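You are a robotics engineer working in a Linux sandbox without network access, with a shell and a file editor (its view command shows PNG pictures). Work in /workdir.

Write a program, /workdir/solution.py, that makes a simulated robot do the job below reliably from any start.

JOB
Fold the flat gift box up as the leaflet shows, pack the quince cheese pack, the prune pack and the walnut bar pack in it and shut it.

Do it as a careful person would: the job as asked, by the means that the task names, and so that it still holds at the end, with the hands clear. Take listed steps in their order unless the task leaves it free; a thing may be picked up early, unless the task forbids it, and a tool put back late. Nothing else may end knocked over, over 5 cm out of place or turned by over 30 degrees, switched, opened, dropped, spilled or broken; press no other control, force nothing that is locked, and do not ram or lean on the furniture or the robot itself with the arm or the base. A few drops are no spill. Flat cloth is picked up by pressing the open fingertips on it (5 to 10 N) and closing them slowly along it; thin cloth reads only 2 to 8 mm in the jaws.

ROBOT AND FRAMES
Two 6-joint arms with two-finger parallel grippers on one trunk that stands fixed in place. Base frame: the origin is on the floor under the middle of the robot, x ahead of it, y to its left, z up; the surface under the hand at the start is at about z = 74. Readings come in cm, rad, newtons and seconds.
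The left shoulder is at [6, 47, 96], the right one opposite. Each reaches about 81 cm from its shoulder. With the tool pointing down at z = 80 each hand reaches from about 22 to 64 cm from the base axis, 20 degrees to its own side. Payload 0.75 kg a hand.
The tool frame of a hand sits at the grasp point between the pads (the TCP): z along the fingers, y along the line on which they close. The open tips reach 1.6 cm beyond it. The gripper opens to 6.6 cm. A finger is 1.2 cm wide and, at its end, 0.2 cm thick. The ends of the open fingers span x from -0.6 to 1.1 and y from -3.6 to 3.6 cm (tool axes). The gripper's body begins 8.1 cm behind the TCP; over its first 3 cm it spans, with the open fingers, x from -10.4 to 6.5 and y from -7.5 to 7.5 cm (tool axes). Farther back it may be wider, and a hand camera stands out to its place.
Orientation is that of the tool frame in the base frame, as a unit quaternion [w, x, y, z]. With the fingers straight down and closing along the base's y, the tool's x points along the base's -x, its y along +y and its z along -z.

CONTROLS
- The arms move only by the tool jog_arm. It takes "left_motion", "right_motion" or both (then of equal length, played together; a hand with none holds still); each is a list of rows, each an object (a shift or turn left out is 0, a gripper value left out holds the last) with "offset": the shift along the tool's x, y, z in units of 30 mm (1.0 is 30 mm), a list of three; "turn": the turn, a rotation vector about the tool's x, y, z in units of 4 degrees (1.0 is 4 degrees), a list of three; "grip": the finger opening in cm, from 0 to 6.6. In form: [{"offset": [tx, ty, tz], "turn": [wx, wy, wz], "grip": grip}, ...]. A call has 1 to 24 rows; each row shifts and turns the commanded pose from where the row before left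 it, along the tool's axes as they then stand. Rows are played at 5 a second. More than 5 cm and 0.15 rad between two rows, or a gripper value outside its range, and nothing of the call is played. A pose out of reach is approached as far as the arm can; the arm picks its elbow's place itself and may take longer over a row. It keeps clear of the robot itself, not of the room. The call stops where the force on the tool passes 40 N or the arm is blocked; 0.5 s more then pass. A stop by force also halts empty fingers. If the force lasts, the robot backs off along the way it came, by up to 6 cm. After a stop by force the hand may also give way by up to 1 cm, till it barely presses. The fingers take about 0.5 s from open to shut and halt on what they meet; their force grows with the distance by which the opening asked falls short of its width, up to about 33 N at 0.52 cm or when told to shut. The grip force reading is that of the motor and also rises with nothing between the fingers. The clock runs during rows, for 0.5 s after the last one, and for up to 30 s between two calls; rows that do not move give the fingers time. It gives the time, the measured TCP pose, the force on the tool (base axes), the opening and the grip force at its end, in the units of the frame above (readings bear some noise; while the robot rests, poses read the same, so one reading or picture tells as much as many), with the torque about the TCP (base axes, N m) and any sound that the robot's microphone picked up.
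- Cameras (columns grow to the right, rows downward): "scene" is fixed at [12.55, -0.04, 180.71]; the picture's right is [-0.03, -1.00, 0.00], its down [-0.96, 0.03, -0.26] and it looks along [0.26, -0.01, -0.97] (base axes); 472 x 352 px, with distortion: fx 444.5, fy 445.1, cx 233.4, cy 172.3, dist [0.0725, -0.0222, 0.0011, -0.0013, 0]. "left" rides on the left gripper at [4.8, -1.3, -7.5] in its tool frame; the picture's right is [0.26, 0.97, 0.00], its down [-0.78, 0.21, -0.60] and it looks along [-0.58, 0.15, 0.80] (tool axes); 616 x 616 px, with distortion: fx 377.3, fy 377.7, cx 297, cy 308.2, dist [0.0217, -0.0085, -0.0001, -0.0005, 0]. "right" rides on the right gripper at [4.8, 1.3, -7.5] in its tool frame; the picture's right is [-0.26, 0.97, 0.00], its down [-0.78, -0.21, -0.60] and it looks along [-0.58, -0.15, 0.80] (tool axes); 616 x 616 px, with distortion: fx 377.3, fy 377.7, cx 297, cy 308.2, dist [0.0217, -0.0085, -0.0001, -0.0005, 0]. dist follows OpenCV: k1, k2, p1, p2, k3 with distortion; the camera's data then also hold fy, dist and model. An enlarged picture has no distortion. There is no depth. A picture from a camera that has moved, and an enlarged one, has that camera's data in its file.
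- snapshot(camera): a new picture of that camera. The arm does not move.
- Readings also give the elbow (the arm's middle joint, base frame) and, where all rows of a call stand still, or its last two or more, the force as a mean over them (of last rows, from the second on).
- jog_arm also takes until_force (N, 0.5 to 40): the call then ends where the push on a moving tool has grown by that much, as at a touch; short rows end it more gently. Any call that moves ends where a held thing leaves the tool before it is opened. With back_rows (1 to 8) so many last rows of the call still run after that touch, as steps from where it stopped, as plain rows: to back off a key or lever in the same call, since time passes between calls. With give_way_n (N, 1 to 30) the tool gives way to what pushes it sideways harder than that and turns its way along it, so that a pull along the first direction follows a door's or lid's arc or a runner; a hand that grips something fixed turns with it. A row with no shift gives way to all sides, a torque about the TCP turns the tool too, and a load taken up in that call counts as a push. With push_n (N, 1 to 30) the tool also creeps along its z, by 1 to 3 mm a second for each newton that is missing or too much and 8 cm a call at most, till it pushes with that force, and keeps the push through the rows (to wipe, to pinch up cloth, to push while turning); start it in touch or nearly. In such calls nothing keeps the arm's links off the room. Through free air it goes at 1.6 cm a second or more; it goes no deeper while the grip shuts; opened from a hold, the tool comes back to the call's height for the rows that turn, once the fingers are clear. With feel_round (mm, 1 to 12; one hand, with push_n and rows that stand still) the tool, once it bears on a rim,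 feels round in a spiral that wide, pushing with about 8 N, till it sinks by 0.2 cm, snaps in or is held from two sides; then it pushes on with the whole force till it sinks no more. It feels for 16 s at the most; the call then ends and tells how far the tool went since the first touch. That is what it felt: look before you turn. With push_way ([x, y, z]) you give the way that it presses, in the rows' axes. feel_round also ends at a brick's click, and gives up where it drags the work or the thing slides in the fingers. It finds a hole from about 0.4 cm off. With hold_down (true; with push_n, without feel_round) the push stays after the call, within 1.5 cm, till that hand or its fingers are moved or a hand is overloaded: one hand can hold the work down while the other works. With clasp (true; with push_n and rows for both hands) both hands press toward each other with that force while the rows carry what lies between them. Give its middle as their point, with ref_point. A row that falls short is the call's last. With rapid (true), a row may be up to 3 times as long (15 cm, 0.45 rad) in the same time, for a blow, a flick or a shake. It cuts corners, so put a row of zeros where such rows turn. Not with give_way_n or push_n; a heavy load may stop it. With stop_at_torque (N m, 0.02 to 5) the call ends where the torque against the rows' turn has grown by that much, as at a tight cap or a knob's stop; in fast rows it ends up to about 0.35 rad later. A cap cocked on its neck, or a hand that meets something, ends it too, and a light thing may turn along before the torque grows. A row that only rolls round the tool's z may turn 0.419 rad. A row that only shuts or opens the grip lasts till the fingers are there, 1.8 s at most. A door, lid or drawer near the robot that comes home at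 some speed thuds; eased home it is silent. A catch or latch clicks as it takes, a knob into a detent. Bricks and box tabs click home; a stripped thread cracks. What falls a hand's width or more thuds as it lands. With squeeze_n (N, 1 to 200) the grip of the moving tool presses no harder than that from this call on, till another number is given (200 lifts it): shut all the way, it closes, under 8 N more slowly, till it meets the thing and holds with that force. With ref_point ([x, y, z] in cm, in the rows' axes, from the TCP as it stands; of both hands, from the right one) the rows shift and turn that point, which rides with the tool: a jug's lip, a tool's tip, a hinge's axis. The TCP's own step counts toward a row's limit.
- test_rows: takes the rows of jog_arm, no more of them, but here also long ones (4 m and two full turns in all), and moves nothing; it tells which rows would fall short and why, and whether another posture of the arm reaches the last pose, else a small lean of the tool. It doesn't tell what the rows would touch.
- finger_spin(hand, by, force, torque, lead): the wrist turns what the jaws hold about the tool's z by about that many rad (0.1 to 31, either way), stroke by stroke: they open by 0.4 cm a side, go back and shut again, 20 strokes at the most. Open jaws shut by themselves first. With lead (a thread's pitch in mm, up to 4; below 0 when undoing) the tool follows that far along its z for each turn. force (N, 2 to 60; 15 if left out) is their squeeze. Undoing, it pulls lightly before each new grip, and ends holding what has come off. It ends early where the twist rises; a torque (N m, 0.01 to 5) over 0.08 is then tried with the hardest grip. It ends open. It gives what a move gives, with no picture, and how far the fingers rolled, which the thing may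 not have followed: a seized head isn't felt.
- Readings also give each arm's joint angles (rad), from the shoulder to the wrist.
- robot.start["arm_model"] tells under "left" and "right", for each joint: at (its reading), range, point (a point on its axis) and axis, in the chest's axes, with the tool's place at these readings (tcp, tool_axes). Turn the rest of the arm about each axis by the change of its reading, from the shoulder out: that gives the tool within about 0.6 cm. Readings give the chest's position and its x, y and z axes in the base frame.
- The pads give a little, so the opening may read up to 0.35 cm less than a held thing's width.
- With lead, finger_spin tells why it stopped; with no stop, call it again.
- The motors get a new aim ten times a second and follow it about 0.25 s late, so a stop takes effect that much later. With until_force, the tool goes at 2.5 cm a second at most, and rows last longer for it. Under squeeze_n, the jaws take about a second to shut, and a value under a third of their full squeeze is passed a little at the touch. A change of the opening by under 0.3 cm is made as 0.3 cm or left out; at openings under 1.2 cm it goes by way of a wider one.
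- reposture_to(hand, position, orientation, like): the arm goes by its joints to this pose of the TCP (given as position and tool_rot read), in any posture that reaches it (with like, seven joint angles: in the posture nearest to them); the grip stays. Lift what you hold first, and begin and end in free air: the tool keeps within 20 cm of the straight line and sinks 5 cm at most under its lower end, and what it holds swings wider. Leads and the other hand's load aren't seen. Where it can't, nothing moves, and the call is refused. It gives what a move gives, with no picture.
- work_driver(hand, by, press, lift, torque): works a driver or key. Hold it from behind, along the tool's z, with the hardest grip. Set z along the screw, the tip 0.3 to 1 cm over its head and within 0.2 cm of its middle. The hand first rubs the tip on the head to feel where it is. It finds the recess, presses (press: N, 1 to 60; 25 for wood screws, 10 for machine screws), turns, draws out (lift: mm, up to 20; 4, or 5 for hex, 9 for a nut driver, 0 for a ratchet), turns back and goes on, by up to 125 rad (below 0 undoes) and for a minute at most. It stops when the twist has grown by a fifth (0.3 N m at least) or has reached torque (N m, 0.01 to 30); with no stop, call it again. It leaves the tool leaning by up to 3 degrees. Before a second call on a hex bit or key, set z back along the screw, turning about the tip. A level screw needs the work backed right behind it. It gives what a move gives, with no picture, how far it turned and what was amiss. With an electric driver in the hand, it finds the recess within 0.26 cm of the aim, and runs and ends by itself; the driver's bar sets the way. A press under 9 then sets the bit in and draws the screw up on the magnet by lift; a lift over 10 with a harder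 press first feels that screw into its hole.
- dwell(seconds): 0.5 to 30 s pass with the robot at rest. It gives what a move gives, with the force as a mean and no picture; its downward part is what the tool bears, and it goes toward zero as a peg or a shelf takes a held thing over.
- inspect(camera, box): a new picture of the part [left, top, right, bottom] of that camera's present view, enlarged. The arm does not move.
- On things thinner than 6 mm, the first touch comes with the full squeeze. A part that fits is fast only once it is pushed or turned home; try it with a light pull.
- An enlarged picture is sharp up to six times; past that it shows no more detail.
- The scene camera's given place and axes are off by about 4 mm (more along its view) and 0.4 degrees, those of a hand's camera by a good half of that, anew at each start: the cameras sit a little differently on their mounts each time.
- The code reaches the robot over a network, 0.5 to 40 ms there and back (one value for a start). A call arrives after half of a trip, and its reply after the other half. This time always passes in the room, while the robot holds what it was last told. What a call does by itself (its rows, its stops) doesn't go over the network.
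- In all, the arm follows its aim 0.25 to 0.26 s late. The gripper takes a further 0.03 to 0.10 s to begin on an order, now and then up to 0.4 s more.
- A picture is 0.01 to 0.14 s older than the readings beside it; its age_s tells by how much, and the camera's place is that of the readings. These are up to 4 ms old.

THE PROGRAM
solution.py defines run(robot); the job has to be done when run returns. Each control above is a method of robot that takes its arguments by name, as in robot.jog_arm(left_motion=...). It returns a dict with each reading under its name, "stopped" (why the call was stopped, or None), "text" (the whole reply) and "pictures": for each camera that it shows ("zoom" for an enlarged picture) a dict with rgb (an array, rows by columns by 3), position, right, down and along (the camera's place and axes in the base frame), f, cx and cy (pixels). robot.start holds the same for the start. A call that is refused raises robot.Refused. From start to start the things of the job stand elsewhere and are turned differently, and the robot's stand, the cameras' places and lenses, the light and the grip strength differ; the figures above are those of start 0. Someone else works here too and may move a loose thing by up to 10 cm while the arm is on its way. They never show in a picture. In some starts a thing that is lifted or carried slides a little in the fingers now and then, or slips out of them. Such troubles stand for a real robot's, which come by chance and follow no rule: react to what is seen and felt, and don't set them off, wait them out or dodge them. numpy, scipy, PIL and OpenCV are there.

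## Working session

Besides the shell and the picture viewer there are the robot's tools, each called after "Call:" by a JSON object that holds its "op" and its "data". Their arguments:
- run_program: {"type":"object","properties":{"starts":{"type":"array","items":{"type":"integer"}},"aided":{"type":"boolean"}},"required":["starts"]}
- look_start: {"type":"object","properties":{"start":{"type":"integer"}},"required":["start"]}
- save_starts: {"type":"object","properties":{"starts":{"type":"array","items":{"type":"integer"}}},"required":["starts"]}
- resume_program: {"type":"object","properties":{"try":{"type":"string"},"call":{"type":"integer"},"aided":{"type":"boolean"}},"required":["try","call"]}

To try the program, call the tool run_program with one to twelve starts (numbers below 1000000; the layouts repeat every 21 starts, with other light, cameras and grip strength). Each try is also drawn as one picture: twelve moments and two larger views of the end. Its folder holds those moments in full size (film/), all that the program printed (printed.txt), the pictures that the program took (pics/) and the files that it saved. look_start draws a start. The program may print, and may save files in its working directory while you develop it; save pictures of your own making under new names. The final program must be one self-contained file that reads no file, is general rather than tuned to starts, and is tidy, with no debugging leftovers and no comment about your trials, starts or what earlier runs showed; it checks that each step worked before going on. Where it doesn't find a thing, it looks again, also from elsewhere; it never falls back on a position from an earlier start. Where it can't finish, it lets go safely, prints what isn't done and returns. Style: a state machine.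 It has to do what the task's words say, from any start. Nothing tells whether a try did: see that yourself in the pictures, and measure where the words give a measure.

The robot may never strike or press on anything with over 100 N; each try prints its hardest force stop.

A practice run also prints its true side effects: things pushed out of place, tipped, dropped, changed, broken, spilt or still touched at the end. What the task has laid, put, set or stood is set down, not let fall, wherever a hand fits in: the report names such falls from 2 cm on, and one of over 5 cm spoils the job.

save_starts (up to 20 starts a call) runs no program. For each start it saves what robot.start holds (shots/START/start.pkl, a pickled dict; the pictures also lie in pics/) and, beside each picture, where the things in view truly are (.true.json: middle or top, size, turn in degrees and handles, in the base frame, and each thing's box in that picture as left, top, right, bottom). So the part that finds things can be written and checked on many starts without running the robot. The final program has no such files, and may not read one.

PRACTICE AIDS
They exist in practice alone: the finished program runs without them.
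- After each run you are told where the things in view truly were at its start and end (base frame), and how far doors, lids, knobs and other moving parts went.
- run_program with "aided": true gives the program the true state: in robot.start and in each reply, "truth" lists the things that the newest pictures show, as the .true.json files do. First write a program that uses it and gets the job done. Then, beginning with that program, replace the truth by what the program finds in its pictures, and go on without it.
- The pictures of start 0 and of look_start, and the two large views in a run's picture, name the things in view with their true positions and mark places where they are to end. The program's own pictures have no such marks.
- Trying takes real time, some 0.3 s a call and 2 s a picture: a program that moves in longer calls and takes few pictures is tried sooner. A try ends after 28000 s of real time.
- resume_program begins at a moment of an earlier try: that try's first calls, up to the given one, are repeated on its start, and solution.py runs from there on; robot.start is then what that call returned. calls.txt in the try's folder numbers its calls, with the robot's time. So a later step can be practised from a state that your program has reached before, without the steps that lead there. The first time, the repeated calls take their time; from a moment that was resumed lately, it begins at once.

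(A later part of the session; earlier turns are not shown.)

```bash
cd /workdir/dev; cat see.py
```

```text
HINGES = [n for n in PANELS if n != 'base']
SLOTS = [[(s * 2.9, -8.69), (s * 6.55, -8.69), (s * 6.55, -8.22), (s * 2.9, -8.22)][::-s] for s in (1, -1)]
def inside(poly, x, y):
    poly = np.asarray(poly); ax, ay = poly[:, 0, None], poly[:, 1, None]
    bx, by = np.roll(ax, -1, 0), np.roll(ay, -1, 0)
    cross = ((ay > y) != (by > y)) & (x < (bx - ax) * (y - ay) / (by - ay + 1e-12) + ax)
    return cross.sum(0) % 2 == 1
def rim_samples(gap=0.45):
    """Points along the panels' edges: panel, place, outward normal, and whether a crease runs there."""
    rows = []
    for k, (name, (_, _, _, poly)) in enumerate(PANELS.items()):
        for loop in [poly] + (SLOTS if name == 'base' else []):
            for a, b in zip(loop, loop[1:] + loop[:1]):
                a, b = np.array(a), np.array(b); L = np.linalg.norm(b - a)
                n = np.array([b[1] - a[1], a[0] - b[0]]) / L
                m = max(1, int(L / gap))
                if L > 0.6: rows += [(k, *(a + (b - a) * (i + .5) / m), *n) for i in range(m)]
    rows = np.array(rows); k = rows[:, 0].astype(int); P, N = rows[:, 1:3], rows[:, 3:5]
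    other = np.full(len(k), -1)
    for j, (_, _, _, poly) in enumerate(PANELS.values()):
        other[inside(poly, *(P + N * 0.06).T) & (k != j)] = j
    other[(k == 0) & (np.abs(P[:, 0]) < 7) & (np.abs(P[:, 1]) < 9)] = -1
    return k, P, N, other
RIM = rim_samples()
class Box:
    def __init__(self, x, y, yaw, z=74.15):
        self.p = np.array([x, y, z], float); self.R = Rz(yaw); self.ang = {n: 0.0 for n in HINGES}
    def copy(self):
        b = Box(0, 0, 0); b.p, b.R, b.ang = self.p.copy(), self.R.copy(), dict(self.ang); return b
    def bent(self, folds):
        box = self.copy()
        box.ang.update(folds)
        return box
    @property
    def yaw(self): return math.atan2(self.R[1, 0], self.R[0, 0])
    def frames(self):
        f = panel_frames(self.ang)
        return np.array([self.R @ f[n][0] for n in PANELS]), np.array([self.p + self.R @ f[n][1] for n in PANELS])
    def point(self, name, x, y, z=0.0):
        R, t = panel_frames(self.ang)[name]
        return self.p + self.R @ (R @ [x, y, z] + t)
class View:
    """A picture with its camera's place (p, R), which the estimate keeps up to date."""
    def __init__(self, pic, cam, q=None, tool=None):
        self.pic, self.cam, self.q, self.tool = pic, cam, q, tool
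        self.screens = np.zeros((0, 4))
        self.R0 = Rot.from_matrix(np.column_stack([pic['right'], pic['down'], pic['along']])).as_matrix(); self.p0 = np.array(pic['position'], float)
        self.p, self.R = self.p0, self.R0
        self.h, self.w = pic['rgb'].shape[:2]
        self.balance(0.0)
    def balance(self, cast):
        """Takes a colour cast out of the picture."""
        self.rgb = (self.pic['rgb'].astype(np.float32) + 6) * np.exp([-cast / 2, 0, cast / 2]).astype(np.float32)
        rgb = cv2.GaussianBlur(self.rgb, (0, 0), 0.8)
        self.warm, self.light = np.log(rgb[..., 0] / rgb[..., 2]), np.log(rgb[..., 0] + rgb[..., 1])
    def place(self): return self.p, self.R
    def project(self, P):
        C = (np.atleast_2d(P) - self.p) @ self.R; pic = self.pic
        z = np.maximum(C[:, 2], 0.5); x, y = C[:, 0] / z, C[:, 1] / z
        if 'dist' in pic:
            k1, k2, p1, p2, k3 = pic['dist']; r2 = np.minimum(x * x + y * y, 2.0); k = 1 + r2 * (k1 + r2 * (k2 + r2 * k3))
            x, y = x * k + 2 * p1 * x * y + p2 * (r2 + 2 * x * x), y * k + p1 * (r2 + 2 * y * y) + 2 * p2 * x * y
        return np.column_stack([pic['f'] * x + pic['cx'], pic.get('fy', pic['f']) * y + pic['cy']])
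    def rays(self, u):
        pic = self.pic; u = np.atleast_2d(np.asarray(u, float))
        K = np.array([[pic['f'], 0, pic['cx']], [0, pic.get('fy', pic['f']), pic['cy']], [0, 0, 1]])
        xy = cv2.undistortPoints(u[:, None, :], K, np.array(pic.get('dist', np.zeros(5)), float))[:, 0]
        return np.column_stack([xy, np.ones(len(xy))]) @ self.place()[1].T
    def on_plane(self, u, z):
        p = self.place()[0]; d = self.rays(u)
        return p + d * ((z - p[2]) / d[:, 2])[:, None]
    def screened(self, W):
        d, c = W - self.p, self.screens[:, :3] - self.p
        far = np.linalg.norm(d, axis=1)[:, None]
        along = d / far @ c.T; t = np.clip(along, 0, far)
        return ((c * c).sum(1) - 2 * t * along + t * t < self.screens[:, 3] ** 2).any(1)
    def sample(self, img, u):
        u = u.astype(np.float32)
        return cv2.remap(img, u[..., 0], u[..., 1], cv2.INTER_LINEAR, borderMode=cv2.BORDER_REPLICATE)
def ray_hits(Rs, ts, eye, P):
    """For each panel, the fraction of the way from eye to P at which the ray passes through it (inf if it doesn't)."""
    out = np.full((len(Rs), len(P)), np.inf)
    for j, (_, _, _, poly) in enumerate(PANELS.values()):
        o = (eye - ts[j]) @ Rs[j]; d = (P - eye) @ Rs[j]
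        s = -o[2] / np.where(np.abs(d[:, 2]) < 1e-9, 1e-9, d[:, 2])
        ok = (s > 0) & inside(poly, o[0] + s * d[:, 0], o[1] + s * d[:, 1])
        out[j, ok] = s[ok]
    return out
def visible_rim(box, view):
    """The rim points in sight: panel, place in it, picture point, picture normal, and whether card lies behind."""
    k, P, N, other = RIM; Rs, ts = box.frames(); eye, cam = view.place()
    L = np.column_stack([P, np.zeros(len(P))]); W = np.einsum('nij,nj->ni', Rs[k], L) + ts[k]
    out = np.einsum('nij,nj->ni', Rs[k][:, :, :2], N); up = Rs[k][:, :, 2]; along = np.cross(up, out)
    side = np.cross(along, W - eye); side /= np.linalg.norm(side, axis=1)[:, None]
    side *= np.sign((side * out).sum(1))[:, None]
    L[:, 2] = np.sign((side * up).sum(1)) * CARD / 2; W = W + up * L[:, 2:]
    u = view.project(W); n = view.project(W + side * 0.05) - u; t = view.project(W + along * 0.05) - u
    t /= np.linalg.norm(t, axis=1)[:, None] + 1e-9; t = np.column_stack([t[:, 1], -t[:, 0]]); n = t * np.sign((t * n).sum(1))[:, None]
    ok = ((W - eye) @ cam[:, 2] > 3) & (u > 4).all(1) & (u[:, 0] < view.w - 5) & (u[:, 1] < view.h - 5)
    depth = np.linalg.norm(W - eye, axis=1); ok &= ~view.screened(W)
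    hits = ray_hits(Rs, ts, eye, W + side * 0.1); hits[k, np.arange(len(k))] = np.inf
    ok &= ~((hits.min(0) - 1) * depth < -0.25)
    backed = np.isfinite(ray_hits(Rs, ts, eye, W + side * 0.2)).any(0) | np.isfinite(ray_hits(Rs, ts, eye, W + side * 0.6)).any(0)
    bent = np.abs((Rs[k][:, :, 2] * Rs[other][:, :, 2]).sum(1)) < 0.8
    ok &= (other < 0) | (bent & (~backed | (other > k)))
    ok &= ~(backed & (np.abs(hits.min(0) - 1) * depth < 0.5) & (other < 0) & (np.abs(up[:, 2]) > 0.95))
    return k[ok], L[ok], u[ok], n[ok], backed[ok]
def find_edges(view, u, n, backed, reach):
    """Seeks the card's edge along each normal; gives the offset in pixels and a weight."""
    s = np.arange(-reach - 3, reach + 4, 1.0); line = u[:, None, :] + n[:, None, :] * s[None, :, None]
    warm, light = view.sample(view.warm, line), view.sample(view.light, line)
    mid = slice(3, -3); near = np.exp(-0.5 * (s[mid] / (0.8 * reach + 1)) ** 2)
    drop = warm[:, 2:-4] - warm[:, 4:-2]
    clear = (warm[:, :-6] > 0.1) & (warm[:, 6:] < -0.1) & (warm[:, :-6] - warm[:, 6:] > 0.45)
    step = np.abs(light[:, 2:-4] - light[:, 4:-2])
    both = (warm[:, :-6] > 0.25) & (warm[:, 6:] > 0.25) & (step > 0.04)
    raw = np.where(backed[:, None], step, drop)
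    score = np.where(backed[:, None], np.minimum(step, 0.3) * both, drop * clear) * near
    score *= (line[:, mid] > 2).all(2) & (line[:, mid, 0] < view.w - 3) & (line[:, mid, 1] < view.h - 3)
    score[:, 1:-1] *= (raw[:, 1:-1] >= raw[:, :-2]) & (raw[:, 1:-1] >= raw[:, 2:]); score[:, [0, -1]] = 0
    i = np.clip(score.argmax(1), 1, score.shape[1] - 2); r = np.arange(len(u))
    a, b, c = raw[r, i - 1], raw[r, i], raw[r, i + 1]
    off = s[mid][i] + np.clip(0.5 * (a - c) / np.minimum(a - 2 * b + c, -1e-6), -0.5, 0.5)
    return off, (score[r, i] > 0) * np.where(backed, 0.4, 1.0)
PLACE, ANGLES, SCENE = slice(0, 3), slice(3, 17), slice(17, 23)
OFFSET = {'left': slice(23, 29), 'right': slice(41, 47)}
MOUNT = {'left': slice(29, 35), 'right': slice(47, 53)}
LOCAL = {'left': slice(35, 41), 'right': slice(53, 59)}
LOCAL_SD = np.repeat([0.08, 0.003], 3)
BELOW = {n: [k for k, m in enumerate(PANELS) if n in (m, PANELS[m][0], PANELS[m][0] and PANELS[PANELS[m][0]][0], PANELS[m][0] and PANELS[PANELS[m][0]][0] and PANELS[PANELS[PANELS[m][0]][0]][0])] for n in HINGES}
class Estimate:
    """The box's place and folds, with the errors of the arms' readings and of the cameras' places: mean x, covariance C."""
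    tilt = 0.0
    def __init__(self, table=74.0):
        self.x = np.zeros(59); sd = np.zeros(59); self.table = table
        sd[PLACE] = 3, 3, 0.1; sd[ANGLES] = 0.2; sd[SCENE] = 0.4, 0.4, 0.6, 0.007, 0.007, 0.007
        for h in OFFSET:
            sd[OFFSET[h]] = 0.012, 0.006, 0.008, 0.055, 0.03, 0.06; sd[MOUNT[h]] = np.repeat([0.2, 0.004], 3); sd[LOCAL[h]] = LOCAL_SD
        self.C = np.diag(sd ** 2); self.seen_at = {}
    def box(self, x=None):
        x = self.x if x is None else x
        b = Box(*x[PLACE], self.table + CARD / 2); b.ang = dict(zip(HINGES, x[ANGLES]), tilt=self.tilt); return b
    def index(self, name): return 3 + HINGES.index(name)
    def reset(self, i, value, sd):
        if value is not None: self.x[i] = value
        self.C[i, :] = self.C[:, i] = 0; self.C[i, i] = sd ** 2
    def expect(self, sd=5.0, **angles):
        for name, a in angles.items(): self.reset(self.index(name), a, sd)
    def loosen(self, cm, deg):
        self.C[PLACE, PLACE] += np.diag([cm, cm, math.radians(deg)]) ** 2
    def sd(self, name): return math.sqrt(self.C[self.index(name), self.index(name)])
    def kept(self, h, q):
        if h not in self.seen_at: return 0.0
        return math.exp(-np.sum(((q - self.seen_at[h]) / [0.3, 0.3, 0.5, 0.7, 0.7, 1.0]) ** 2))
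    def true_pose(self, h, q, x=None, kept=None):
        x = self.x if x is None else x; e = x[LOCAL[h]] * (self.kept(h, q) if kept is None else kept)
        p, R = fk(h, q + x[OFFSET[h]])
        return p + e[:3], rotv(e[3:]) @ R
    def camera(self, view, x):
        if view.cam == 'scene': return view.p0 + x[SCENE][:3], rotv(x[SCENE][3:]) @ view.R0
        p, R = self.true_pose(view.cam, view.q, x, 1.0); m = x[MOUNT[view.cam]]; p0, R0 = view.tool
        return p + R @ (R0.T @ (view.p0 - p0) + m[:3]), R @ rotv(m[3:]) @ R0.T @ view.R0
    def admit(self, view):
        h = view.cam
        if h != 'scene':
            k = self.kept(h, view.q); s = LOCAL[h]; self.seen_at[h] = view.q
            self.x[s] *= k; self.C[s, :] *= k; self.C[:, s] *= k; self.C[s, s] += np.diag(LOCAL_SD ** 2) * (1 - k * k + 0.01)
        view.p, view.R = self.camera(view, self.x)
        return view
    def slopes(self, view, x, box, k, W, n):
        """How far each rim point W of panel k moves along its picture normal n for each unknown."""
        u = view.project(W)
        g = np.column_stack([((view.project(W + 0.01 * e) - u) * n).sum(1) / 0.01 for e in np.eye(3)])
        J = np.zeros((len(W), len(x))); J[:, :2] = g[:, :2]; J[:, 2] = np.cross(W - box.p, g)[:, 2]
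        Rs, ts = box.frames()
        for j, name in enumerate(HINGES):
            _, pt, ax, _ = PANELS[name]; m = np.isin(k, BELOW[name])
            J[m, 3 + j] = np.cross(W[m] - Rs[j + 1] @ [*pt, 0] - ts[j + 1], g[m]) @ (Rs[j + 1] @ [*ax, 0]) * math.pi / 180
        G = -np.column_stack([g, np.cross(W - view.p, g)])
        h = view.cam
        for i in np.r_[SCENE] if h == 'scene' else np.r_[OFFSET[h], MOUNT[h], LOCAL[h]]:
            y = x.copy(); y[i] += 1e-4; p, R = self.camera(view, y)
            J[:, i] = G @ np.r_[p - view.p, logR(R @ view.R.T)] / 1e-4
        return J
    def scan(self, views, x, ranges):
        """The angles of these folds, each within its range, at which most of the rim beyond them lies on edges in the pictures."""
        beyond = [k for name in ranges for k in BELOW[name]]
        def score(angles):
            box, total = self.box(x).bent(angles), 0.0
            for view in views:
                k, _, u, n, backed = visible_rim(box, view)
                m = np.isin(k, beyond)
                if m.any():
                    off, weight = find_edges(view, u[m], n[m], backed[m], 7)
                    total += (weight * np.exp(-(off / 4.5) ** 2) - 0.15 * (1 - 0.6 * backed[m])).sum()
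            return total
        steps = [np.arange(low, high + 1, 3.0 * len(ranges)) for low, high in ranges.values()]
        return max((dict(zip(ranges, angles)) for angles in itertools.product(*steps)), key=score) if ranges else {}
    def fit(self, views, reaches=(20, 12, 8, 5, 4, 3), x=None, skip=()):
        """Fits everything to the card's edges in these views; gives mean, covariance and the share of the rim that matched."""
        x = (self.x if x is None else x).copy(); info = np.linalg.inv(self.C)
        for reach in reaches:
            box = self.box(x); found = []
            for w in views:
                w.p, w.R = self.camera(w, x)
                k, L, u, n, backed = visible_rim(box, w)
                keep = ~np.isin(k, skip); k, L, u, n, backed = k[keep], L[keep], u[keep], n[keep], backed[keep]
                if len(k) == 0: continue
                r = max(3, int(reach * (0.5 if w.cam == 'scene' and 'dist' in w.pic else 1)))
                off, wt = find_edges(w, u, n, backed, r)
                found.append((w, k, L, u + n * off[:, None], n, wt * (~backed | (reach <= 12)), backed, r))
            for inner in range(3):
                box = self.box(x); Rs, ts = box.frames(); H = info.copy(); g = info @ (self.x - x); good = total = 0
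                for w, k, L, target, n, wt, backed, r in found:
                    w.p, w.R = self.camera(w, x); W = np.einsum('nij,nj->ni', Rs[k], L) + ts[k]
                    miss = ((w.project(W) - target) * n).sum(1); J = self.slopes(w, x, box, k, W, n)
                    weight = wt / (1 + (miss / max(1.0, r / (2 + 2 * inner))) ** 2) ** 2 / (3 * max(1, r / 6)) ** 2
                    H += J.T @ (J * weight[:, None]); g -= J.T @ (weight * miss); w.match = (k, target, miss, wt, backed)
                    good += (wt * (np.abs(miss) < 1.5)).sum(); total += (1 - 0.6 * backed).sum()
                x += np.linalg.solve(H, g)
        for w in views: w.p, w.R = self.camera(w, x)
        C = np.linalg.inv(H)
        return x, (C + C.T) / 2, good / max(total, 1), good


CELL, SHUT_SIZE = 0.5, (17.6, 18.6, 5.3)
MAP_LOW, MAP_SHAPE = np.array([5.0, -70.0]), (160, 290)


def plan_points(z):
    """The cells of the table's map as points at this height; rows run along x, columns along y."""
    i, j = np.indices(MAP_SHAPE)
    return np.column_stack([MAP_LOW[0] + CELL * i.ravel(), MAP_LOW[1] + CELL * j.ravel(), np.full(i.size, z)])


def plan_view(view, z):
    """The picture's warmth on the table's map, and which cells are in sight."""
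    P = plan_points(z)
    u = view.project(P)
    seen = (u > 1).all(1) & (u < [view.w - 2, view.h - 2]).all(1) & ~view.screened(P) & ((P - view.p) @ view.R[:, 2] > 3)
    return view.sample(view.warm, u.reshape(*MAP_SHAPE, 2)), seen.reshape(MAP_SHAPE)


def colour_casts(view, z):
    """How much warmer than usual the blue table looks: one value, or none if too little of it shows."""
    warm, seen = plan_view(view, z)
    x, y, _ = plan_points(z).T.reshape(3, *MAP_SHAPE)
    table = warm[seen & (warm < 0.03) & (x > 28) & (x < 58) & (np.abs(y) < 44)]
    return [float(np.percentile(table, 40)) + 0.28] if len(table) > 400 else []


def find_box(view, box, turns):
    """The place (x, y, yaw) at which the box's outline best parts card from table, and how well it does, up to 1."""
    warm, seen = plan_view(view, box.p[2])
    card = ((warm > 0.18) * 1.0 - (warm < -0.1)) * seen
    half, best = 84, (-1e9, None)
    padded = np.pad(card.astype(np.float32), half)
    for turn in turns:
        turned = box.copy()
        turned.R = Rz(box.yaw + math.radians(turn))
        shape = np.zeros((2 * half + 1,) * 2, np.uint8)
        for R, t, panel in zip(*turned.frames(), PANELS.values()):
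            P = np.array([t + R @ [*c, 0] for c in panel[3]])
            P = view.p + (P - view.p) * ((box.p[2] - view.p[2]) / (P[:, 2] - view.p[2]))[:, None]
            cv2.fillPoly(shape, [np.round(((P - box.p)[:, 1::-1] / CELL + half) * 16).astype(np.int32)], 1, shift=4)
        kernel = np.ones((7, 7), np.uint8)
        weights = 0.15 * shape + (shape - cv2.erode(shape, kernel)) - (cv2.dilate(shape, kernel) - shape).astype(float)
        score = cv2.matchTemplate(padded, weights.astype(np.float32), cv2.TM_CCORR) / np.abs(weights).sum()
        i, j = np.unravel_index(score.argmax(), score.shape)
        best = max(best, (score[i, j], (*(MAP_LOW + CELL * np.array([i, j])), turned.yaw)))
    return best[1], best[0]


def stray_card(view, box, table):
    """The area of the table, in square centimetres, that card hides just beyond the outline of a shut box."""
    warm, seen = plan_view(view, box.p[2])
    outlines = []
    for margin in (0.7, 5.0):
        P = box.p + (CUBE * (np.array(SHUT_SIZE) + [2 * margin, 2 * margin, margin])) @ box.R.T
        P = view.p + (P - view.p) * ((box.p[2] - view.p[2]) / (P[:, 2] - view.p[2]))[:, None]
        hull = cv2.convexHull(np.round((P[:, :2] - MAP_LOW)[:, ::-1] / CELL * 16).astype(np.int32))
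        outlines.append(cv2.fillConvexPoly(np.zeros(MAP_SHAPE, np.uint8), hull, 1, shift=4) > 0)
    return ((warm > 0.3) & seen & table & outlines[1] & ~outlines[0]).sum() * CELL ** 2


LEAFLET, LEAFLET_LEAN = (42.0, 33.0), 0.33


def find_leaflet(view, z):
    """The ends of the leaflet's foot, the right one first, and how well its pale margin stands out, up to 1."""
    logs = np.log(cv2.GaussianBlur(view.rgb, (0, 0), 0.6))
    half, height = LEAFLET[0] / 2, np.linspace(1.5, 16, 8)
    rim = np.array([(u, 0, 0, 1) for u in np.linspace(1 - half, half - 1, 24)] + [(s * half, v, -s, 0) for s in (1, -1) for v in height])

    def scores(places, gap):
        x, y, yaw = places.T[:, :, None]
        colours = []
        for u, v in ((rim[:, :2] + rim[:, 2:] * gap).T, (rim[:, :2] - rim[:, 2:] * gap).T):
            back = v * math.sin(LEAFLET_LEAN)
            P = np.stack(np.broadcast_arrays(x + back * np.cos(yaw) - u * np.sin(yaw), y + back * np.sin(yaw) + u * np.cos(yaw),
                                             z + v * math.cos(LEAFLET_LEAN)), -1)
            pixels = view.project(P.reshape(-1, 3)).reshape(len(places), -1, 2)
            colours.append(view.sample(logs, pixels))
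        paper, beyond = colours
        pale = np.abs(paper[..., 0] - paper[..., 2] - 0.08) < 0.24
        step = np.minimum(paper[..., 0] - beyond[..., 0], 2.5 * (paper[..., 2] - beyond[..., 2]) + 0.1)
        return (np.clip(step / 0.4, 0, 1) * pale).mean(1)

    grid = np.array(list(itertools.product(np.arange(40, 78, 1.2), np.arange(-24, 37, 2.0), np.radians(range(-36, 37, 4)))))
    near = np.array(list(itertools.product(np.arange(-2, 2.1, 0.4), np.arange(-3, 3.1, 0.6), np.radians(range(-4, 5)))))
    near = near + grid[scores(grid, 1.5).argmax()]
    fine = scores(near, 0.9) + scores(near, 1.5)
    x, y, yaw = near[fine.argmax()]
    return [np.array([x - s * half * math.sin(yaw), y + s * half * math.cos(yaw)]) for s in (-1, 1)], fine.max() / 2


def find_table(view, z):
    """The cells of the map that lie on the table, and the x of its near edge."""
    warm, seen = plan_view(view, z)
    blue = cv2.morphologyEx(((warm < -0.16) & seen).astype(np.uint8), cv2.MORPH_OPEN, np.ones((3, 3), np.uint8))
    top = cv2.fillConvexPoly(np.zeros_like(blue), cv2.convexHull(cv2.findNonZero(blue)), 1) > 0
    first = blue.argmax(0)[blue.any(0)]
    return top, MAP_LOW[0] + CELL * np.percentile(first, 20)


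PACKS = {'quince': (7.0, 4.5, 2.2), 'prune': (8.5, 4.8, 2.2), 'walnut': (8.0, 4.0, 2.0)}
CUBE = np.array(list(itertools.product((-0.5, 0.5), (-0.5, 0.5), (0, 1))))


class Pack:
    """A pack whose size is its length, its width and its height as it lies."""

    def __init__(self, name, x, y, yaw, floor, size=None):
        self.name, self.p, self.yaw = name, np.array([x, y, floor], float), yaw
        self.size = np.array(PACKS[name] if size is None else size)

    def corners(self, margin=0.0):
        return self.p + (CUBE * (self.size + [2 * margin, 2 * margin, 0])) @ Rz(self.yaw).T

    def balls(self):
        spots = np.array([[u, v, 0.5] for u in (-0.33, 0, 0.33) for v in (-0.22, 0.22)]) * self.size
        return np.column_stack([self.p + spots @ Rz(self.yaw).T, np.full(6, 2.0)])

    def covers(self, P, margin=0.0):
        return (np.abs((P - self.p) @ Rz(self.yaw))[:, :2] < self.size[:2] / 2 + margin).all(1)

    def crowds(self, other, margin):
        """Whether one of two packs lies on the other, or where a finger comes down beside it."""
        def claim(pack):
            outline = np.array([[u, v, 0] for u in np.linspace(-0.5, 0.5, 7) for v in (-0.5, 0, 0.5)]) * pack.size
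            fingers = np.array([[u, s * (pack.size[1] / 2 + v), 0] for u in (-1.5, 1.5) for v in (1.0, 2.0) for s in (1, -1)])
            return pack.p + np.vstack([outline, fingers]) @ Rz(pack.yaw).T
        return self.covers(claim(other), margin).any() or other.covers(claim(self), margin).any()


def pack_tint(name, rgb):
    """About 1 where a pixel has the pack's colour, 0 on the table, the card and the labels."""
    r, g, b = np.moveaxis(np.log(cv2.GaussianBlur(rgb, (0, 0), 0.6)), -1, 0)
    warm, green = r - b, g - (r + b) / 2
    tints = {'quince': (warm - 0.62) / 0.35 * (green > -0.06), 'prune': -green / 0.28 * (warm < 0.3), 'walnut': (green - 0.22 * np.maximum(warm, 0)) / 0.24}
    return np.clip(tints[name], 0, 1)


def find_pack(view, name, floor_at, allowed):
    """The pack whose outline best fits its colour in the allowed part of the map, and the share of the outline that fits."""
    tint = pack_tint(name, view.rgb)
    P = plan_points(floor_at(None) + 1.8)
    u = view.project(P)
    seen = (u > 1).all(1) & (u < [view.w - 2, view.h - 2]).all(1) & allowed(P)
    mapped = np.pad(view.sample(tint, u.reshape(*MAP_SHAPE, 2)) * seen.reshape(MAP_SHAPE), 16).astype(np.float32)
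    cells = np.column_stack([*(np.indices((33, 33)).reshape(2, -1) - 16) * CELL, np.zeros(33 * 33)])
    best = (0.12, None)
    for yaw in np.radians(range(0, 180, 12)):
        core, body, near, far = (Pack(name, 0, 0, yaw, 0).covers(cells, m) for m in (-1.1, 0.1, 1.0, 2.5))
        ring, around = body & ~core, far & ~near
        score = cv2.matchTemplate(mapped, (ring / ring.sum() - 1.5 * around / around.sum()).reshape(33, 33).astype(np.float32), cv2.TM_CCORR)
        if score.max() > best[0]:
            best = score.max(), (*(MAP_LOW + CELL * np.array(np.unravel_index(score.argmax(), score.shape))), yaw)
    if best[1] is None:
        return None, 0.0
    rough = Pack(name, *best[1], floor_at(best[1][:2]))
    level = rough.p[2] + 1.5
    points = view.on_plane(np.argwhere(tint > 0.45)[:, ::-1], level)
    count, labels = cv2.connectedComponents((tint > 0.45).astype(np.uint8))
    labels = labels[tint > 0.45]
    sizes = np.bincount(labels[rough.covers(points, 0.5)], minlength=count)
    points = points[(sizes[labels] > 0.1 * sizes.max()) & rough.covers(points, 3.0)]
    ways = np.array([[*polar(a), 0] for a in range(0, 360, 12)])
    fits = []
    for size in (rough.size, rough.size[[0, 2, 1]]):
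        def misses(v):
            C = Pack(name, *v[:3], rough.p[2], size).corners() - view.p
            outline = view.p + C * ((level - view.p[2]) / C[:, 2:])
            return np.r_[(points @ ways.T).max(0) - (outline @ ways.T).max(0) - v[3], 2 * (v[3] + 0.1)]
        fit = least_squares(misses, [*rough.p[:2], rough.yaw, -0.1], loss='cauchy', f_scale=0.15)
        fits.append((np.mean(np.abs(fit.fun) < 0.3) - 0.15 * len(fits), Pack(name, *fit.x[:3], rough.p[2], size)))
    return max(fits, key=lambda f: f[0])[::-1]
```

Call:
{"op": "run_program", "data": {"starts": [1,4,5,7,9,12,16,18,6,8,10,11], "aided": true}}

```text
start 1: the program ran to its end; ended at 850 s after 438 calls; force stops 5, the hardest at 40 N; side effects: none; picture: runs/046_start1/film.png
truly, at the start (base frame, cm): flat gift box middle [32.6, 11.4, 74.1], turned -22.0 degrees; quince cheese pack middle [25.2, -10.7, 75.1], turned -13.0 degrees; flat gift box inside top [32.7, 11.5, 74.3], turned -22.0 degrees; prune pack middle [47.1, -12.9, 75.1], turned -25.0 degrees; walnut bar pack middle [43.2, -27.1, 75.0], turned 34.0 degrees; flat gift box right side middle [43.0, 7.1, 74.1], turned to 0.0 degrees (shut 90.0, open 0.0); flat gift box front wall middle [28.2, 0.5, 74.1], turned to -0.0 degrees (shut 90.0, open 0.0); flat gift box back wall middle [37.1, 22.2, 74.1], turned to -0.0 degrees (shut 90.0, open 0.0); flat gift box left side middle [22.3, 15.6, 74.1], turned to 0.0 degrees (shut 90.0, open 0.0); flat gift box wall top middle [27.1, -2.2, 74.1], turned to -0.0 degrees (shut 90.0, open 0.0); flat gift box right front ear middle [38.5, -3.8, 74.1], turned to -0.0 degrees (shut 90.0, open 0.0); flat gift box right back ear middle [47.4, 17.9, 74.1], turned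 to 0.0 degrees (shut 90.0, open 0.0); flat gift box left front ear middle [17.8, 4.8, 74.1], turned to -0.0 degrees (shut 90.0, open 0.0); flat gift box inner wall middle [26.0, -4.8, 74.1], turned to 0.0 degrees (shut 90.0, open 0.0); flat gift box left back ear middle [26.7, 26.4, 74.1], turned to 0.0 degrees (shut 90.0, open 0.0); flat gift box lid middle [41.4, 32.5, 74.1], turned to 0.0 degrees (shut 90.0, open 0.0)
truly, at the end (base frame, cm): flat gift box middle [36.0, 4.4, 74.1], turned 1.0 degrees; quince cheese pack middle [28.3, -28.4, 75.1], turned -12.0 degrees; flat gift box inside top [36.0, 4.6, 74.3], turned 1.0 degrees; prune pack middle [53.2, -29.4, 75.1], turned -24.0 degrees; walnut bar pack middle [43.8, -29.8, 76.0], turned 38.0 degrees; flat gift box inner wall middle [36.2, -5.8, 80.1], turned to 64.3 degrees (shut 90.0, open 0.0); flat gift box wall top middle [36.2, -8.0, 78.5], turned to 33.6 degrees (shut 90.0, open 0.0); flat gift box left back ear middle [29.8, 13.6, 76.9], turned to 79.1 degrees (shut 90.0, open 0.0); flat gift box right back ear middle [42.0, 13.4, 77.0], turned to 88.9 degrees (shut 90.0, open 0.0); flat gift box front wall middle [36.2, -6.4, 76.2], turned to 51.6 degrees (shut 90.0, open 0.0); flat gift box left front ear middle [30.2, -4.6, 76.9], turned to 87.7 degrees (shut 90.0, open 0.0); flat gift box right front ear middle [42.2, -4.3, 77.1], turned to 89.0 degrees (shut 90.0, open 0.0); flat gift box back wall middle [35.8, 16.1, 74.2], turned to 0.0 degrees (shut 90.0, open 0.0); flat gift box left side middle [27.1, 4.2, 76.7], turned to 85.7 degrees (shut 90.0, open 0.0); flat gift box right side middle [45.0, 4.6, 76.7], turned to 82.7 degrees (shut 90.0, open 0.0); flat gift box lid middle [35.5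, 27.3, 74.2], turned to -0.0 degrees (shut 90.0, open 0.0)
truly, parts that move: flat gift box right side turns from 90 (shut) to 0 (open) degrees: 0 at the start, 0 to 138.9 on the way, 82.7 at the end; flat gift box front wall turns from 90 (shut) to 0 (open) degrees: -0 at the start, -0.2 to 90.7 on the way, 51.6 at the end; flat gift box back wall turns from 90 (shut) to 0 (open) degrees: -0 at the start, -0.1 to 0.3 on the way, 0 at the end; flat gift box left side turns from 90 (shut) to 0 (open) degrees: 0 at the start, 0 to 144 on the way, 85.7 at the end; flat gift box wall top turns from 90 (shut) to 0 (open) degrees: -0 at the start, -1 to 79.9 on the way, 33.6 at the end; flat gift box right front ear turns from 90 (shut) to 0 (open) degrees: -0 at the start, -8.9 to 150.1 on the way, 89 at the end; flat gift box right back ear turns from 90 (shut) to 0 (open) degrees: 0 at the start, -8.8 to 150.9 on the way, 88.9 at the end; flat gift box left front ear turns from 90 (shut) to 0 (open) degrees: -0 at the start, -17.3 to 148 on the way, 87.7 at the end
Not done: the step "front_roll" and all after it, since stopped in row 5 (right hand): the force on the tool passed its limit at 40 N (the readings are from after the stop); the commanded pose is now the measured one.

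start 4: the program ran to its end; ended at 400 s after 188 calls; force stops 0; side effects: none; picture: runs/046_start4/film.png
truly, at the start (base frame, cm): flat gift box middle [33.0, 15.4, 74.1], turned -26.0 degrees; quince cheese pack middle [25.8, -31.3, 75.1], turned 14.0 degrees; flat gift box inside top [33.1, 15.6, 74.3], turned -26.0 degrees; prune pack middle [28.7, -18.6, 75.1], turned -90.0 degrees; walnut bar pack middle [42.6, -15.8, 75.0], turned -29.0 degrees; flat gift box front wall middle [27.8, 4.9, 74.1], turned to -0.0 degrees (shut 90.0, open 0.0); flat gift box right side middle [43.1, 10.5, 74.1], turned to 0.0 degrees (shut 90.0, open 0.0); flat gift box right front ear middle [37.9, -0.1, 74.1], turned to -0.0 degrees (shut 90.0, open 0.0); flat gift box wall top middle [26.5, 2.3, 74.1], turned to -0.0 degrees (shut 90.0, open 0.0); flat gift box inner wall middle [25.3, -0.2, 74.1], turned to 0.0 degrees (shut 90.0, open 0.0); flat gift box left side middle [22.9, 20.4, 74.1], turned to 0.0 degrees (shut 90.0, open 0.0); flat gift box left front ear middle [17.8, 9.8, 74.1], turned to -0.0 degrees (shut 90.0, open 0.0); flat gift box back wall middle [38.2, 25.9, 74.1], turned to -0.0 degrees (shut 90.0, open 0.0); flat gift box right back ear middle [48.2, 20.9, 74.1], turned to 0.0 degrees (shut 90.0, open 0.0); flat gift box left back ear middle [28.1, 30.8, 74.1], turned to 0.0 degrees (shut 90.0, open 0.0); flat gift box lid middle [43.1, 36.0, 74.1], turned to 0.0 degrees (shut 90.0, open 0.0)
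truly, at the end (base frame, cm): flat gift box middle [33.7, 9.2, 74.1], turned 4.0 degrees; quince cheese pack middle [25.8, -31.3, 75.1], turned 14.0 degrees; flat gift box inside top [33.7, 9.4, 74.3], turned 4.0 degrees; prune pack middle [34.7, -28.8, 75.1], turned -92.0 degrees; walnut bar pack middle [44.7, -28.9, 75.0], turned -29.0 degrees; flat gift box lid flap middle [31.2, 42.8, 74.2], turned to 0.2 degrees (shut 90.0, open 0.0); flat gift box lid middle [32.0, 32.0, 74.2], turned to -0.0 degrees (shut 90.0, open 0.0); flat gift box left lid wing middle [21.8, 31.6, 74.2], turned to 0.3 degrees (shut 90.0, open 0.0); flat gift box right lid wing middle [42.1, 33.2, 74.2], turned to 0.3 degrees (shut 90.0, open 0.0); flat gift box back wall middle [32.8, 20.9, 74.2], turned to 0.0 degrees (shut 90.0, open 0.0); flat gift box left back ear middle [21.7, 20.0, 74.2], turned to 0.4 degrees (shut 90.0, open 0.0); flat gift box right back ear middle [44.0, 21.7, 74.2], turned to 0.4 degrees (shut 90.0, open 0.0); flat gift box left side middle [22.5, 8.3, 74.2], turned to 0.6 degrees (shut 90.0, open 0.0); flat gift box right side middle [44.9, 10.0, 74.2], turned to 0.2 degrees (shut 90.0, open 0.0)
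truly, parts that move: flat gift box front wall turns from 90 (shut) to 0 (open) degrees: -0 at the start, -0 to 0.4 on the way, 0 at the end; flat gift box right side turns from 90 (shut) to 0 (open) degrees: 0 at the start, 0 to 0.3 on the way, 0.2 at the end; flat gift box right front ear turns from 90 (shut) to 0 (open) degrees: -0 at the start, -0 to 0.2 on the way, 0.2 at the end; flat gift box wall top turns from 90 (shut) to 0 (open) degrees: -0 at the start, -0 to -0 on the way, 0 at the end; flat gift box inner wall turns from 90 (shut) to 0 (open) degrees: 0 at the start, 0 to 0 on the way, -0 at the end; flat gift box left side turns from 90 (shut) to 0 (open) degrees: 0 at the start, 0 to 0.7 on the way, 0.6 at the end; flat gift box left front ear turns from 90 (shut) to 0 (open) degrees: -0 at the start, -0 to 0.1 on the way, 0.1 at the end; flat gift box back wall turns from 90 (shut) to 0 (open) degrees: -0 at the start, -0 to 0.1 on the way, 0 at the end
Not done: the step "sides" and all after it, since the fold "far" has sprung back.

start 5: the program ran to its end; ended at 1250 s after 557 calls; force stops 0; side effects: none; picture: runs/046_start5/film.png
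truly, at the start (base frame, cm): flat gift box middle [33.8, 5.1, 74.1], turned -8.0 degrees; quince cheese pack middle [29.9, -26.1, 75.1], turned -164.0 degrees; flat gift box inside top [33.8, 5.3, 74.3], turned -8.0 degrees; prune pack middle [32.3, -41.4, 75.1], turned -73.0 degrees; walnut bar pack middle [42.2, -21.0, 75.0], turned 80.0 degrees; flat gift box front wall middle [32.1, -6.5, 74.1], turned to -0.0 degrees (shut 90.0, open 0.0); flat gift box wall top middle [31.7, -9.3, 74.1], turned to -0.0 degrees (shut 90.0, open 0.0); flat gift box left front ear middle [21.0, -4.9, 74.1], turned to -0.0 degrees (shut 90.0, open 0.0); flat gift box left side middle [22.6, 6.7, 74.1], turned to 0.0 degrees (shut 90.0, open 0.0); flat gift box inner wall middle [31.3, -12.1, 74.1], turned to 0.0 degrees (shut 90.0, open 0.0); flat gift box right front ear middle [43.2, -8.1, 74.1], turned to -0.0 degrees (shut 90.0, open 0.0); flat gift box right side middle [44.9, 3.6, 74.1], turned to 0.0 degrees (shut 90.0, open 0.0); flat gift box back wall middle [35.4, 16.8, 74.1], turned to -0.0 degrees (shut 90.0, open 0.0); flat gift box left back ear middle [24.3, 18.3, 74.1], turned to 0.0 degrees (shut 90.0, open 0.0); flat gift box right back ear middle [46.5, 15.1, 74.1], turned to 0.0 degrees (shut 90.0, open 0.0); flat gift box lid middle [37.0, 27.9, 74.1], turned to 0.0 degrees (shut 90.0, open 0.0)
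truly, at the end (base frame, cm): flat gift box middle [37.0, -5.7, 74.1], turned 0.0 degrees; quince cheese pack middle [29.9, -26.1, 75.1], turned -164.0 degrees; flat gift box inside top [37.0, -5.5, 74.3], turned 0.0 degrees; prune pack middle [32.3, -41.4, 75.1], turned -73.0 degrees; walnut bar pack middle [42.3, -28.6, 75.0], turned 80.0 degrees; flat gift box lid flap middle [36.8, 23.3, 85.5], turned to 65.2 degrees (shut 90.0, open 0.0); flat gift box left lid wing middle [28.8, 15.2, 80.9], turned to 92.2 degrees (shut 90.0, open 0.0); flat gift box wall top middle [37.1, -14.5, 79.3], turned to 76.8 degrees (shut 90.0, open 0.0); flat gift box lid middle [36.9, 16.0, 79.0], turned to 25.3 degrees (shut 90.0, open 0.0); flat gift box front wall middle [37.1, -14.9, 76.7], turned to 89.6 degrees (shut 90.0, open 0.0); flat gift box right lid wing middle [45.1, 15.4, 80.9], turned to 89.1 degrees (shut 90.0, open 0.0); flat gift box inner wall middle [37.1, -14.2, 76.9], turned to 102.2 degrees (shut 90.0, open 0.0); flat gift box left side middle [28.3, -5.8, 76.7], turned to 88.7 degrees (shut 90.0, open 0.0); flat gift box left back ear middle [31.1, 3.6, 76.8], turned to 79.2 degrees (shut 90.0, open 0.0); flat gift box back wall middle [37.0, 6.0, 74.4], turned to 5.1 degrees (shut 90.0, open 0.0)
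truly, parts that move: flat gift box front wall turns from 90 (shut) to 0 (open) degrees: -0 at the start, -0 to 90.5 on the way, 89.6 at the end; flat gift box wall top turns from 90 (shut) to 0 (open) degrees: -0 at the start, -0.1 to 89.1 on the way, 76.8 at the end; flat gift box left front ear turns from 90 (shut) to 0 (open) degrees: -0 at the start, -23.5 to 148.8 on the way, 89.6 at the end; flat gift box left side turns from 90 (shut) to 0 (open) degrees: 0 at the start, 0 to 144.7 on the way, 88.7 at the end; flat gift box inner wall turns from 90 (shut) to 0 (open) degrees: 0 at the start, -0.1 to 108 on the way, 102.2 at the end; flat gift box right front ear turns from 90 (shut) to 0 (open) degrees: -0 at the start, -8 to 150.8 on the way, 89.6 at the end; flat gift box right side turns from 90 (shut) to 0 (open) degrees: 0 at the start, 0 to 138.5 on the way, 88.7 at the end; flat gift box back wall turns from 90 (shut) to 0 (open) degrees: -0 at the start, -2.1 to 23.6 on the way, 5.1 at the end
Not done: the step "lid_up" and all after it, since the fold "back" has sprung back.

start 7: the program ran to its end; ended at 745 s after 375 calls; force stops 0; side effects: none; picture: runs/046_start7/film.png
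truly, at the start (base frame, cm): flat gift box middle [26.2, 8.6, 74.1], turned -11.0 degrees; quince cheese pack middle [26.8, -17.3, 75.1], turned 14.0 degrees; flat gift box inside top [26.3, 8.8, 74.3], turned -11.0 degrees; prune pack middle [30.2, -28.1, 75.1], turned -146.0 degrees; walnut bar pack middle [44.7, -28.8, 75.0], turned -144.0 degrees; flat gift box right side middle [37.3, 6.5, 74.1], turned to 0.0 degrees (shut 90.0, open 0.0); flat gift box right back ear middle [39.4, 18.0, 74.1], turned to 0.0 degrees (shut 90.0, open 0.0); flat gift box right front ear middle [35.0, -5.0, 74.1], turned to -0.0 degrees (shut 90.0, open 0.0); flat gift box back wall middle [28.4, 20.1, 74.1], turned to -0.0 degrees (shut 90.0, open 0.0); flat gift box front wall middle [24.0, -2.9, 74.1], turned to -0.0 degrees (shut 90.0, open 0.0); flat gift box wall top middle [23.5, -5.7, 74.1], turned to -0.0 degrees (shut 90.0, open 0.0); flat gift box left side middle [15.2, 10.7, 74.1], turned to 0.0 degrees (shut 90.0, open 0.0); flat gift box inner wall middle [23.0, -8.5, 74.1], turned to 0.0 degrees (shut 90.0, open 0.0); flat gift box left back ear middle [17.4, 22.2, 74.1], turned to 0.0 degrees (shut 90.0, open 0.0); box leaflet middle [62.3, 19.7, 87.3], turned -73.0 degrees; flat gift box right lid wing middle [40.6, 29.6, 74.1], turned to 0.0 degrees (shut 90.0, open 0.0)
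truly, at the end (base frame, cm): flat gift box middle [33.6, 13.8, 74.1], turned -1.0 degrees; quince cheese pack middle [35.6, -35.9, 75.1], turned 14.0 degrees; flat gift box inside top [33.6, 14.0, 74.3], turned -1.0 degrees; walnut bar pack middle [44.7, -28.8, 75.0], turned -144.0 degrees; flat gift box inner wall middle [33.2, -3.6, 74.2], turned to 0.0 degrees (shut 90.0, open 0.0); flat gift box left side middle [24.8, 14.1, 76.7], turned to 85.9 degrees (shut 90.0, open 0.0); flat gift box left back ear middle [27.8, 23.3, 76.9], turned to 79.3 degrees (shut 90.0, open 0.0); flat gift box right back ear middle [40.0, 22.6, 77.1], turned to 87.9 degrees (shut 90.0, open 0.0); flat gift box right side middle [42.6, 13.6, 76.7], turned to 81.5 degrees (shut 90.0, open 0.0); flat gift box wall top middle [33.2, -0.8, 74.2], turned to 0.0 degrees (shut 90.0, open 0.0); flat gift box back wall middle [33.9, 25.6, 74.2], turned to 0.0 degrees (shut 90.0, open 0.0); flat gift box left front ear middle [27.5, 5.1, 76.9], turned to 88.5 degrees (shut 90.0, open 0.0); flat gift box right front ear middle [39.5, 4.8, 77.1], turned to 87.6 degrees (shut 90.0, open 0.0); flat gift box front wall middle [33.3, 2.1, 74.2], turned to 0.1 degrees (shut 90.0, open 0.0); flat gift box lid middle [34.2, 36.8, 74.2], turned to -0.0 degrees (shut 90.0, open 0.0); flat gift box left lid wing middle [24.0, 37.4, 74.2], turned to 0.3 degrees (shut 90.0, open 0.0)
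truly, parts that move: flat gift box right side turns from 90 (shut) to 0 (open) degrees: 0 at the start, 0 to 137.9 on the way, 81.5 at the end; flat gift box right back ear turns from 90 (shut) to 0 (open) degrees: 0 at the start, -6.7 to 150.1 on the way, 87.9 at the end; flat gift box right front ear turns from 90 (shut) to 0 (open) degrees: -0 at the start, -6.8 to 149.5 on the way, 87.6 at the end; flat gift box back wall turns from 90 (shut) to 0 (open) degrees: -0 at the start, -0.3 to 0.3 on the way, 0 at the end; flat gift box front wall turns from 90 (shut) to 0 (open) degrees: -0 at the start, -0 to 14.4 on the way, 0.1 at the end; flat gift box wall top turns from 90 (shut) to 0 (open) degrees: -0 at the start, -0.1 to 8.9 on the way, 0 at the end; flat gift box left side turns from 90 (shut) to 0 (open) degrees: 0 at the start, 0 to 145.2 on the way, 85.9 at the end; flat gift box inner wall turns from 90 (shut) to 0 (open) degrees: 0 at the start, -0.1 to 7.8 on the way, 0 at the end
Not done: the step "front_up" and all after it, since the card is not between the fingers.

start 9: the program ran to its end; ended at 648 s after 325 calls; force stops 0; side effects: none; picture: runs/046_start9/film.png
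truly, at the start (base frame, cm): flat gift box middle [46.2, 8.3, 74.1], turned -14.0 degrees; quince cheese pack middle [35.4, -18.5, 75.1], turned -65.0 degrees; flat gift box inside top [46.2, 8.5, 74.3], turned -14.0 degrees; prune pack middle [41.1, -34.3, 75.1], turned -165.0 degrees; walnut bar pack middle [49.0, -23.1, 75.0], turned 125.0 degrees; flat gift box left side middle [35.3, 11.1, 74.1], turned to 0.0 degrees (shut 90.0, open 0.0); flat gift box left front ear middle [32.4, -0.3, 74.1], turned to -0.0 degrees (shut 90.0, open 0.0); flat gift box left back ear middle [38.2, 22.4, 74.1], turned to 0.0 degrees (shut 90.0, open 0.0); flat gift box front wall middle [43.3, -3.1, 74.1], turned to -0.0 degrees (shut 90.0, open 0.0); flat gift box wall top middle [42.6, -5.9, 74.1], turned to -0.0 degrees (shut 90.0, open 0.0); flat gift box back wall middle [49.1, 19.7, 74.1], turned to -0.0 degrees (shut 90.0, open 0.0); flat gift box inner wall middle [41.9, -8.6, 74.1], turned to 0.0 degrees (shut 90.0, open 0.0); flat gift box right side middle [57.1, 5.5, 74.1], turned to 0.0 degrees (shut 90.0, open 0.0); flat gift box right front ear middle [54.1, -5.9, 74.1], turned to -0.0 degrees (shut 90.0, open 0.0); flat gift box left lid wing middle [42.1, 33.4, 74.1], turned to 0.0 degrees (shut 90.0, open 0.0); flat gift box right back ear middle [59.9, 16.8, 74.1], turned to 0.0 degrees (shut 90.0, open 0.0)
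truly, at the end (base frame, cm): flat gift box middle [33.2, 8.3, 74.2], turned 6.0 degrees; quince cheese pack middle [32.5, -26.8, 75.1], turned 0.0 degrees; flat gift box inside top [33.2, 8.4, 74.3], turned 6.0 degrees; prune pack middle [41.1, -34.3, 75.1], turned -165.0 degrees; walnut bar pack middle [49.6, -28.6, 75.0], turned 125.0 degrees; flat gift box lid flap middle [29.7, 41.8, 74.2], turned to 0.4 degrees (shut 90.0, open 0.0); flat gift box lid middle [30.8, 31.1, 74.1], turned to 0.0 degrees (shut 90.0, open 0.0); flat gift box right lid wing middle [40.9, 32.5, 74.2], turned to 0.4 degrees (shut 90.0, open 0.0); flat gift box left lid wing middle [20.6, 30.4, 74.2], turned to 0.3 degrees (shut 90.0, open 0.0); flat gift box left back ear middle [22.6, 18.8, 76.6], turned to -12.6 degrees (shut 90.0, open 0.0); flat gift box back wall middle [32.0, 19.9, 74.2], turned to -0.0 degrees (shut 90.0, open 0.0); flat gift box right back ear middle [43.1, 21.0, 74.2], turned to 0.3 degrees (shut 90.0, open 0.0); flat gift box left side middle [24.4, 7.4, 76.7], turned to 85.3 degrees (shut 90.0, open 0.0); flat gift box inner wall middle [35.0, -9.1, 74.2], turned to -0.0 degrees (shut 90.0, open 0.0); flat gift box right side middle [44.3, 9.4, 74.2], turned to 0.4 degrees (shut 90.0, open 0.0); flat gift box left front ear middle [25.0, -4.3, 76.6], turned to -12.6 degrees (shut 90.0, open 0.0)
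truly, parts that move: flat gift box left side turns from 90 (shut) to 0 (open) degrees: 0 at the start, 0 to 146.8 on the way, 85.3 at the end; flat gift box left front ear turns from 90 (shut) to 0 (open) degrees: -0 at the start, -27.9 to -0 on the way, -12.6 at the end; flat gift box left back ear turns from 90 (shut) to 0 (open) degrees: 0 at the start, -27.9 to 0 on the way, -12.6 at the end; flat gift box front wall turns from 90 (shut) to 0 (open) degrees: -0 at the start, -0 to 0.1 on the way, 0.1 at the end; flat gift box wall top turns from 90 (shut) to 0 (open) degrees: -0 at the start, -0 to -0 on the way, -0 at the end; flat gift box back wall turns from 90 (shut) to 0 (open) degrees: -0 at the start, -0.1 to 0.2 on the way, -0 at the end; flat gift box inner wall turns from 90 (shut) to 0 (open) degrees: 0 at the start, 0 to 0 on the way, -0 at the end; flat gift box right side turns from 90 (shut) to 0 (open) degrees: 0 at the start, 0 to 1.4 on the way, 0.4 at the end
Not done: the step "sides" and all after it, since the fold "far" has sprung back.

start 12: the program ran to its end; ended at 1329 s after 580 calls; force stops 1, the hardest at 40 N; side effects: none; picture: runs/046_start12/film.png
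truly, at the start (base frame, cm): flat gift box middle [44.8, 9.1, 74.1], turned 17.0 degrees; quince cheese pack middle [26.4, -35.2, 75.1], turned -54.0 degrees; flat gift box inside top [44.7, 9.2, 74.3], turned 17.0 degrees; prune pack middle [46.2, -30.2, 75.1], turned -14.0 degrees; walnut bar pack middle [25.2, -8.9, 75.0], turned -92.0 degrees; flat gift box left side middle [34.0, 5.8, 74.1], turned to 0.0 degrees (shut 90.0, open 0.0); flat gift box left front ear middle [37.5, -5.5, 74.1], turned to -0.0 degrees (shut 90.0, open 0.0); flat gift box left back ear middle [30.6, 16.9, 74.1], turned to 0.0 degrees (shut 90.0, open 0.0); flat gift box front wall middle [48.2, -2.2, 74.1], turned to -0.0 degrees (shut 90.0, open 0.0); flat gift box wall top middle [49.1, -4.9, 74.1], turned to -0.0 degrees (shut 90.0, open 0.0); flat gift box inner wall middle [49.9, -7.6, 74.1], turned to 0.0 degrees (shut 90.0, open 0.0); flat gift box back wall middle [41.3, 20.3, 74.1], turned to -0.0 degrees (shut 90.0, open 0.0); flat gift box left lid wing middle [28.2, 28.3, 74.1], turned to 0.0 degrees (shut 90.0, open 0.0); flat gift box right side middle [55.5, 12.4, 74.1], turned to 0.0 degrees (shut 90.0, open 0.0); flat gift box right front ear middle [58.9, 1.1, 74.1], turned to -0.0 degrees (shut 90.0, open 0.0); flat gift box lid middle [38.0, 31.0, 74.1], turned to 0.0 degrees (shut 90.0, open 0.0)
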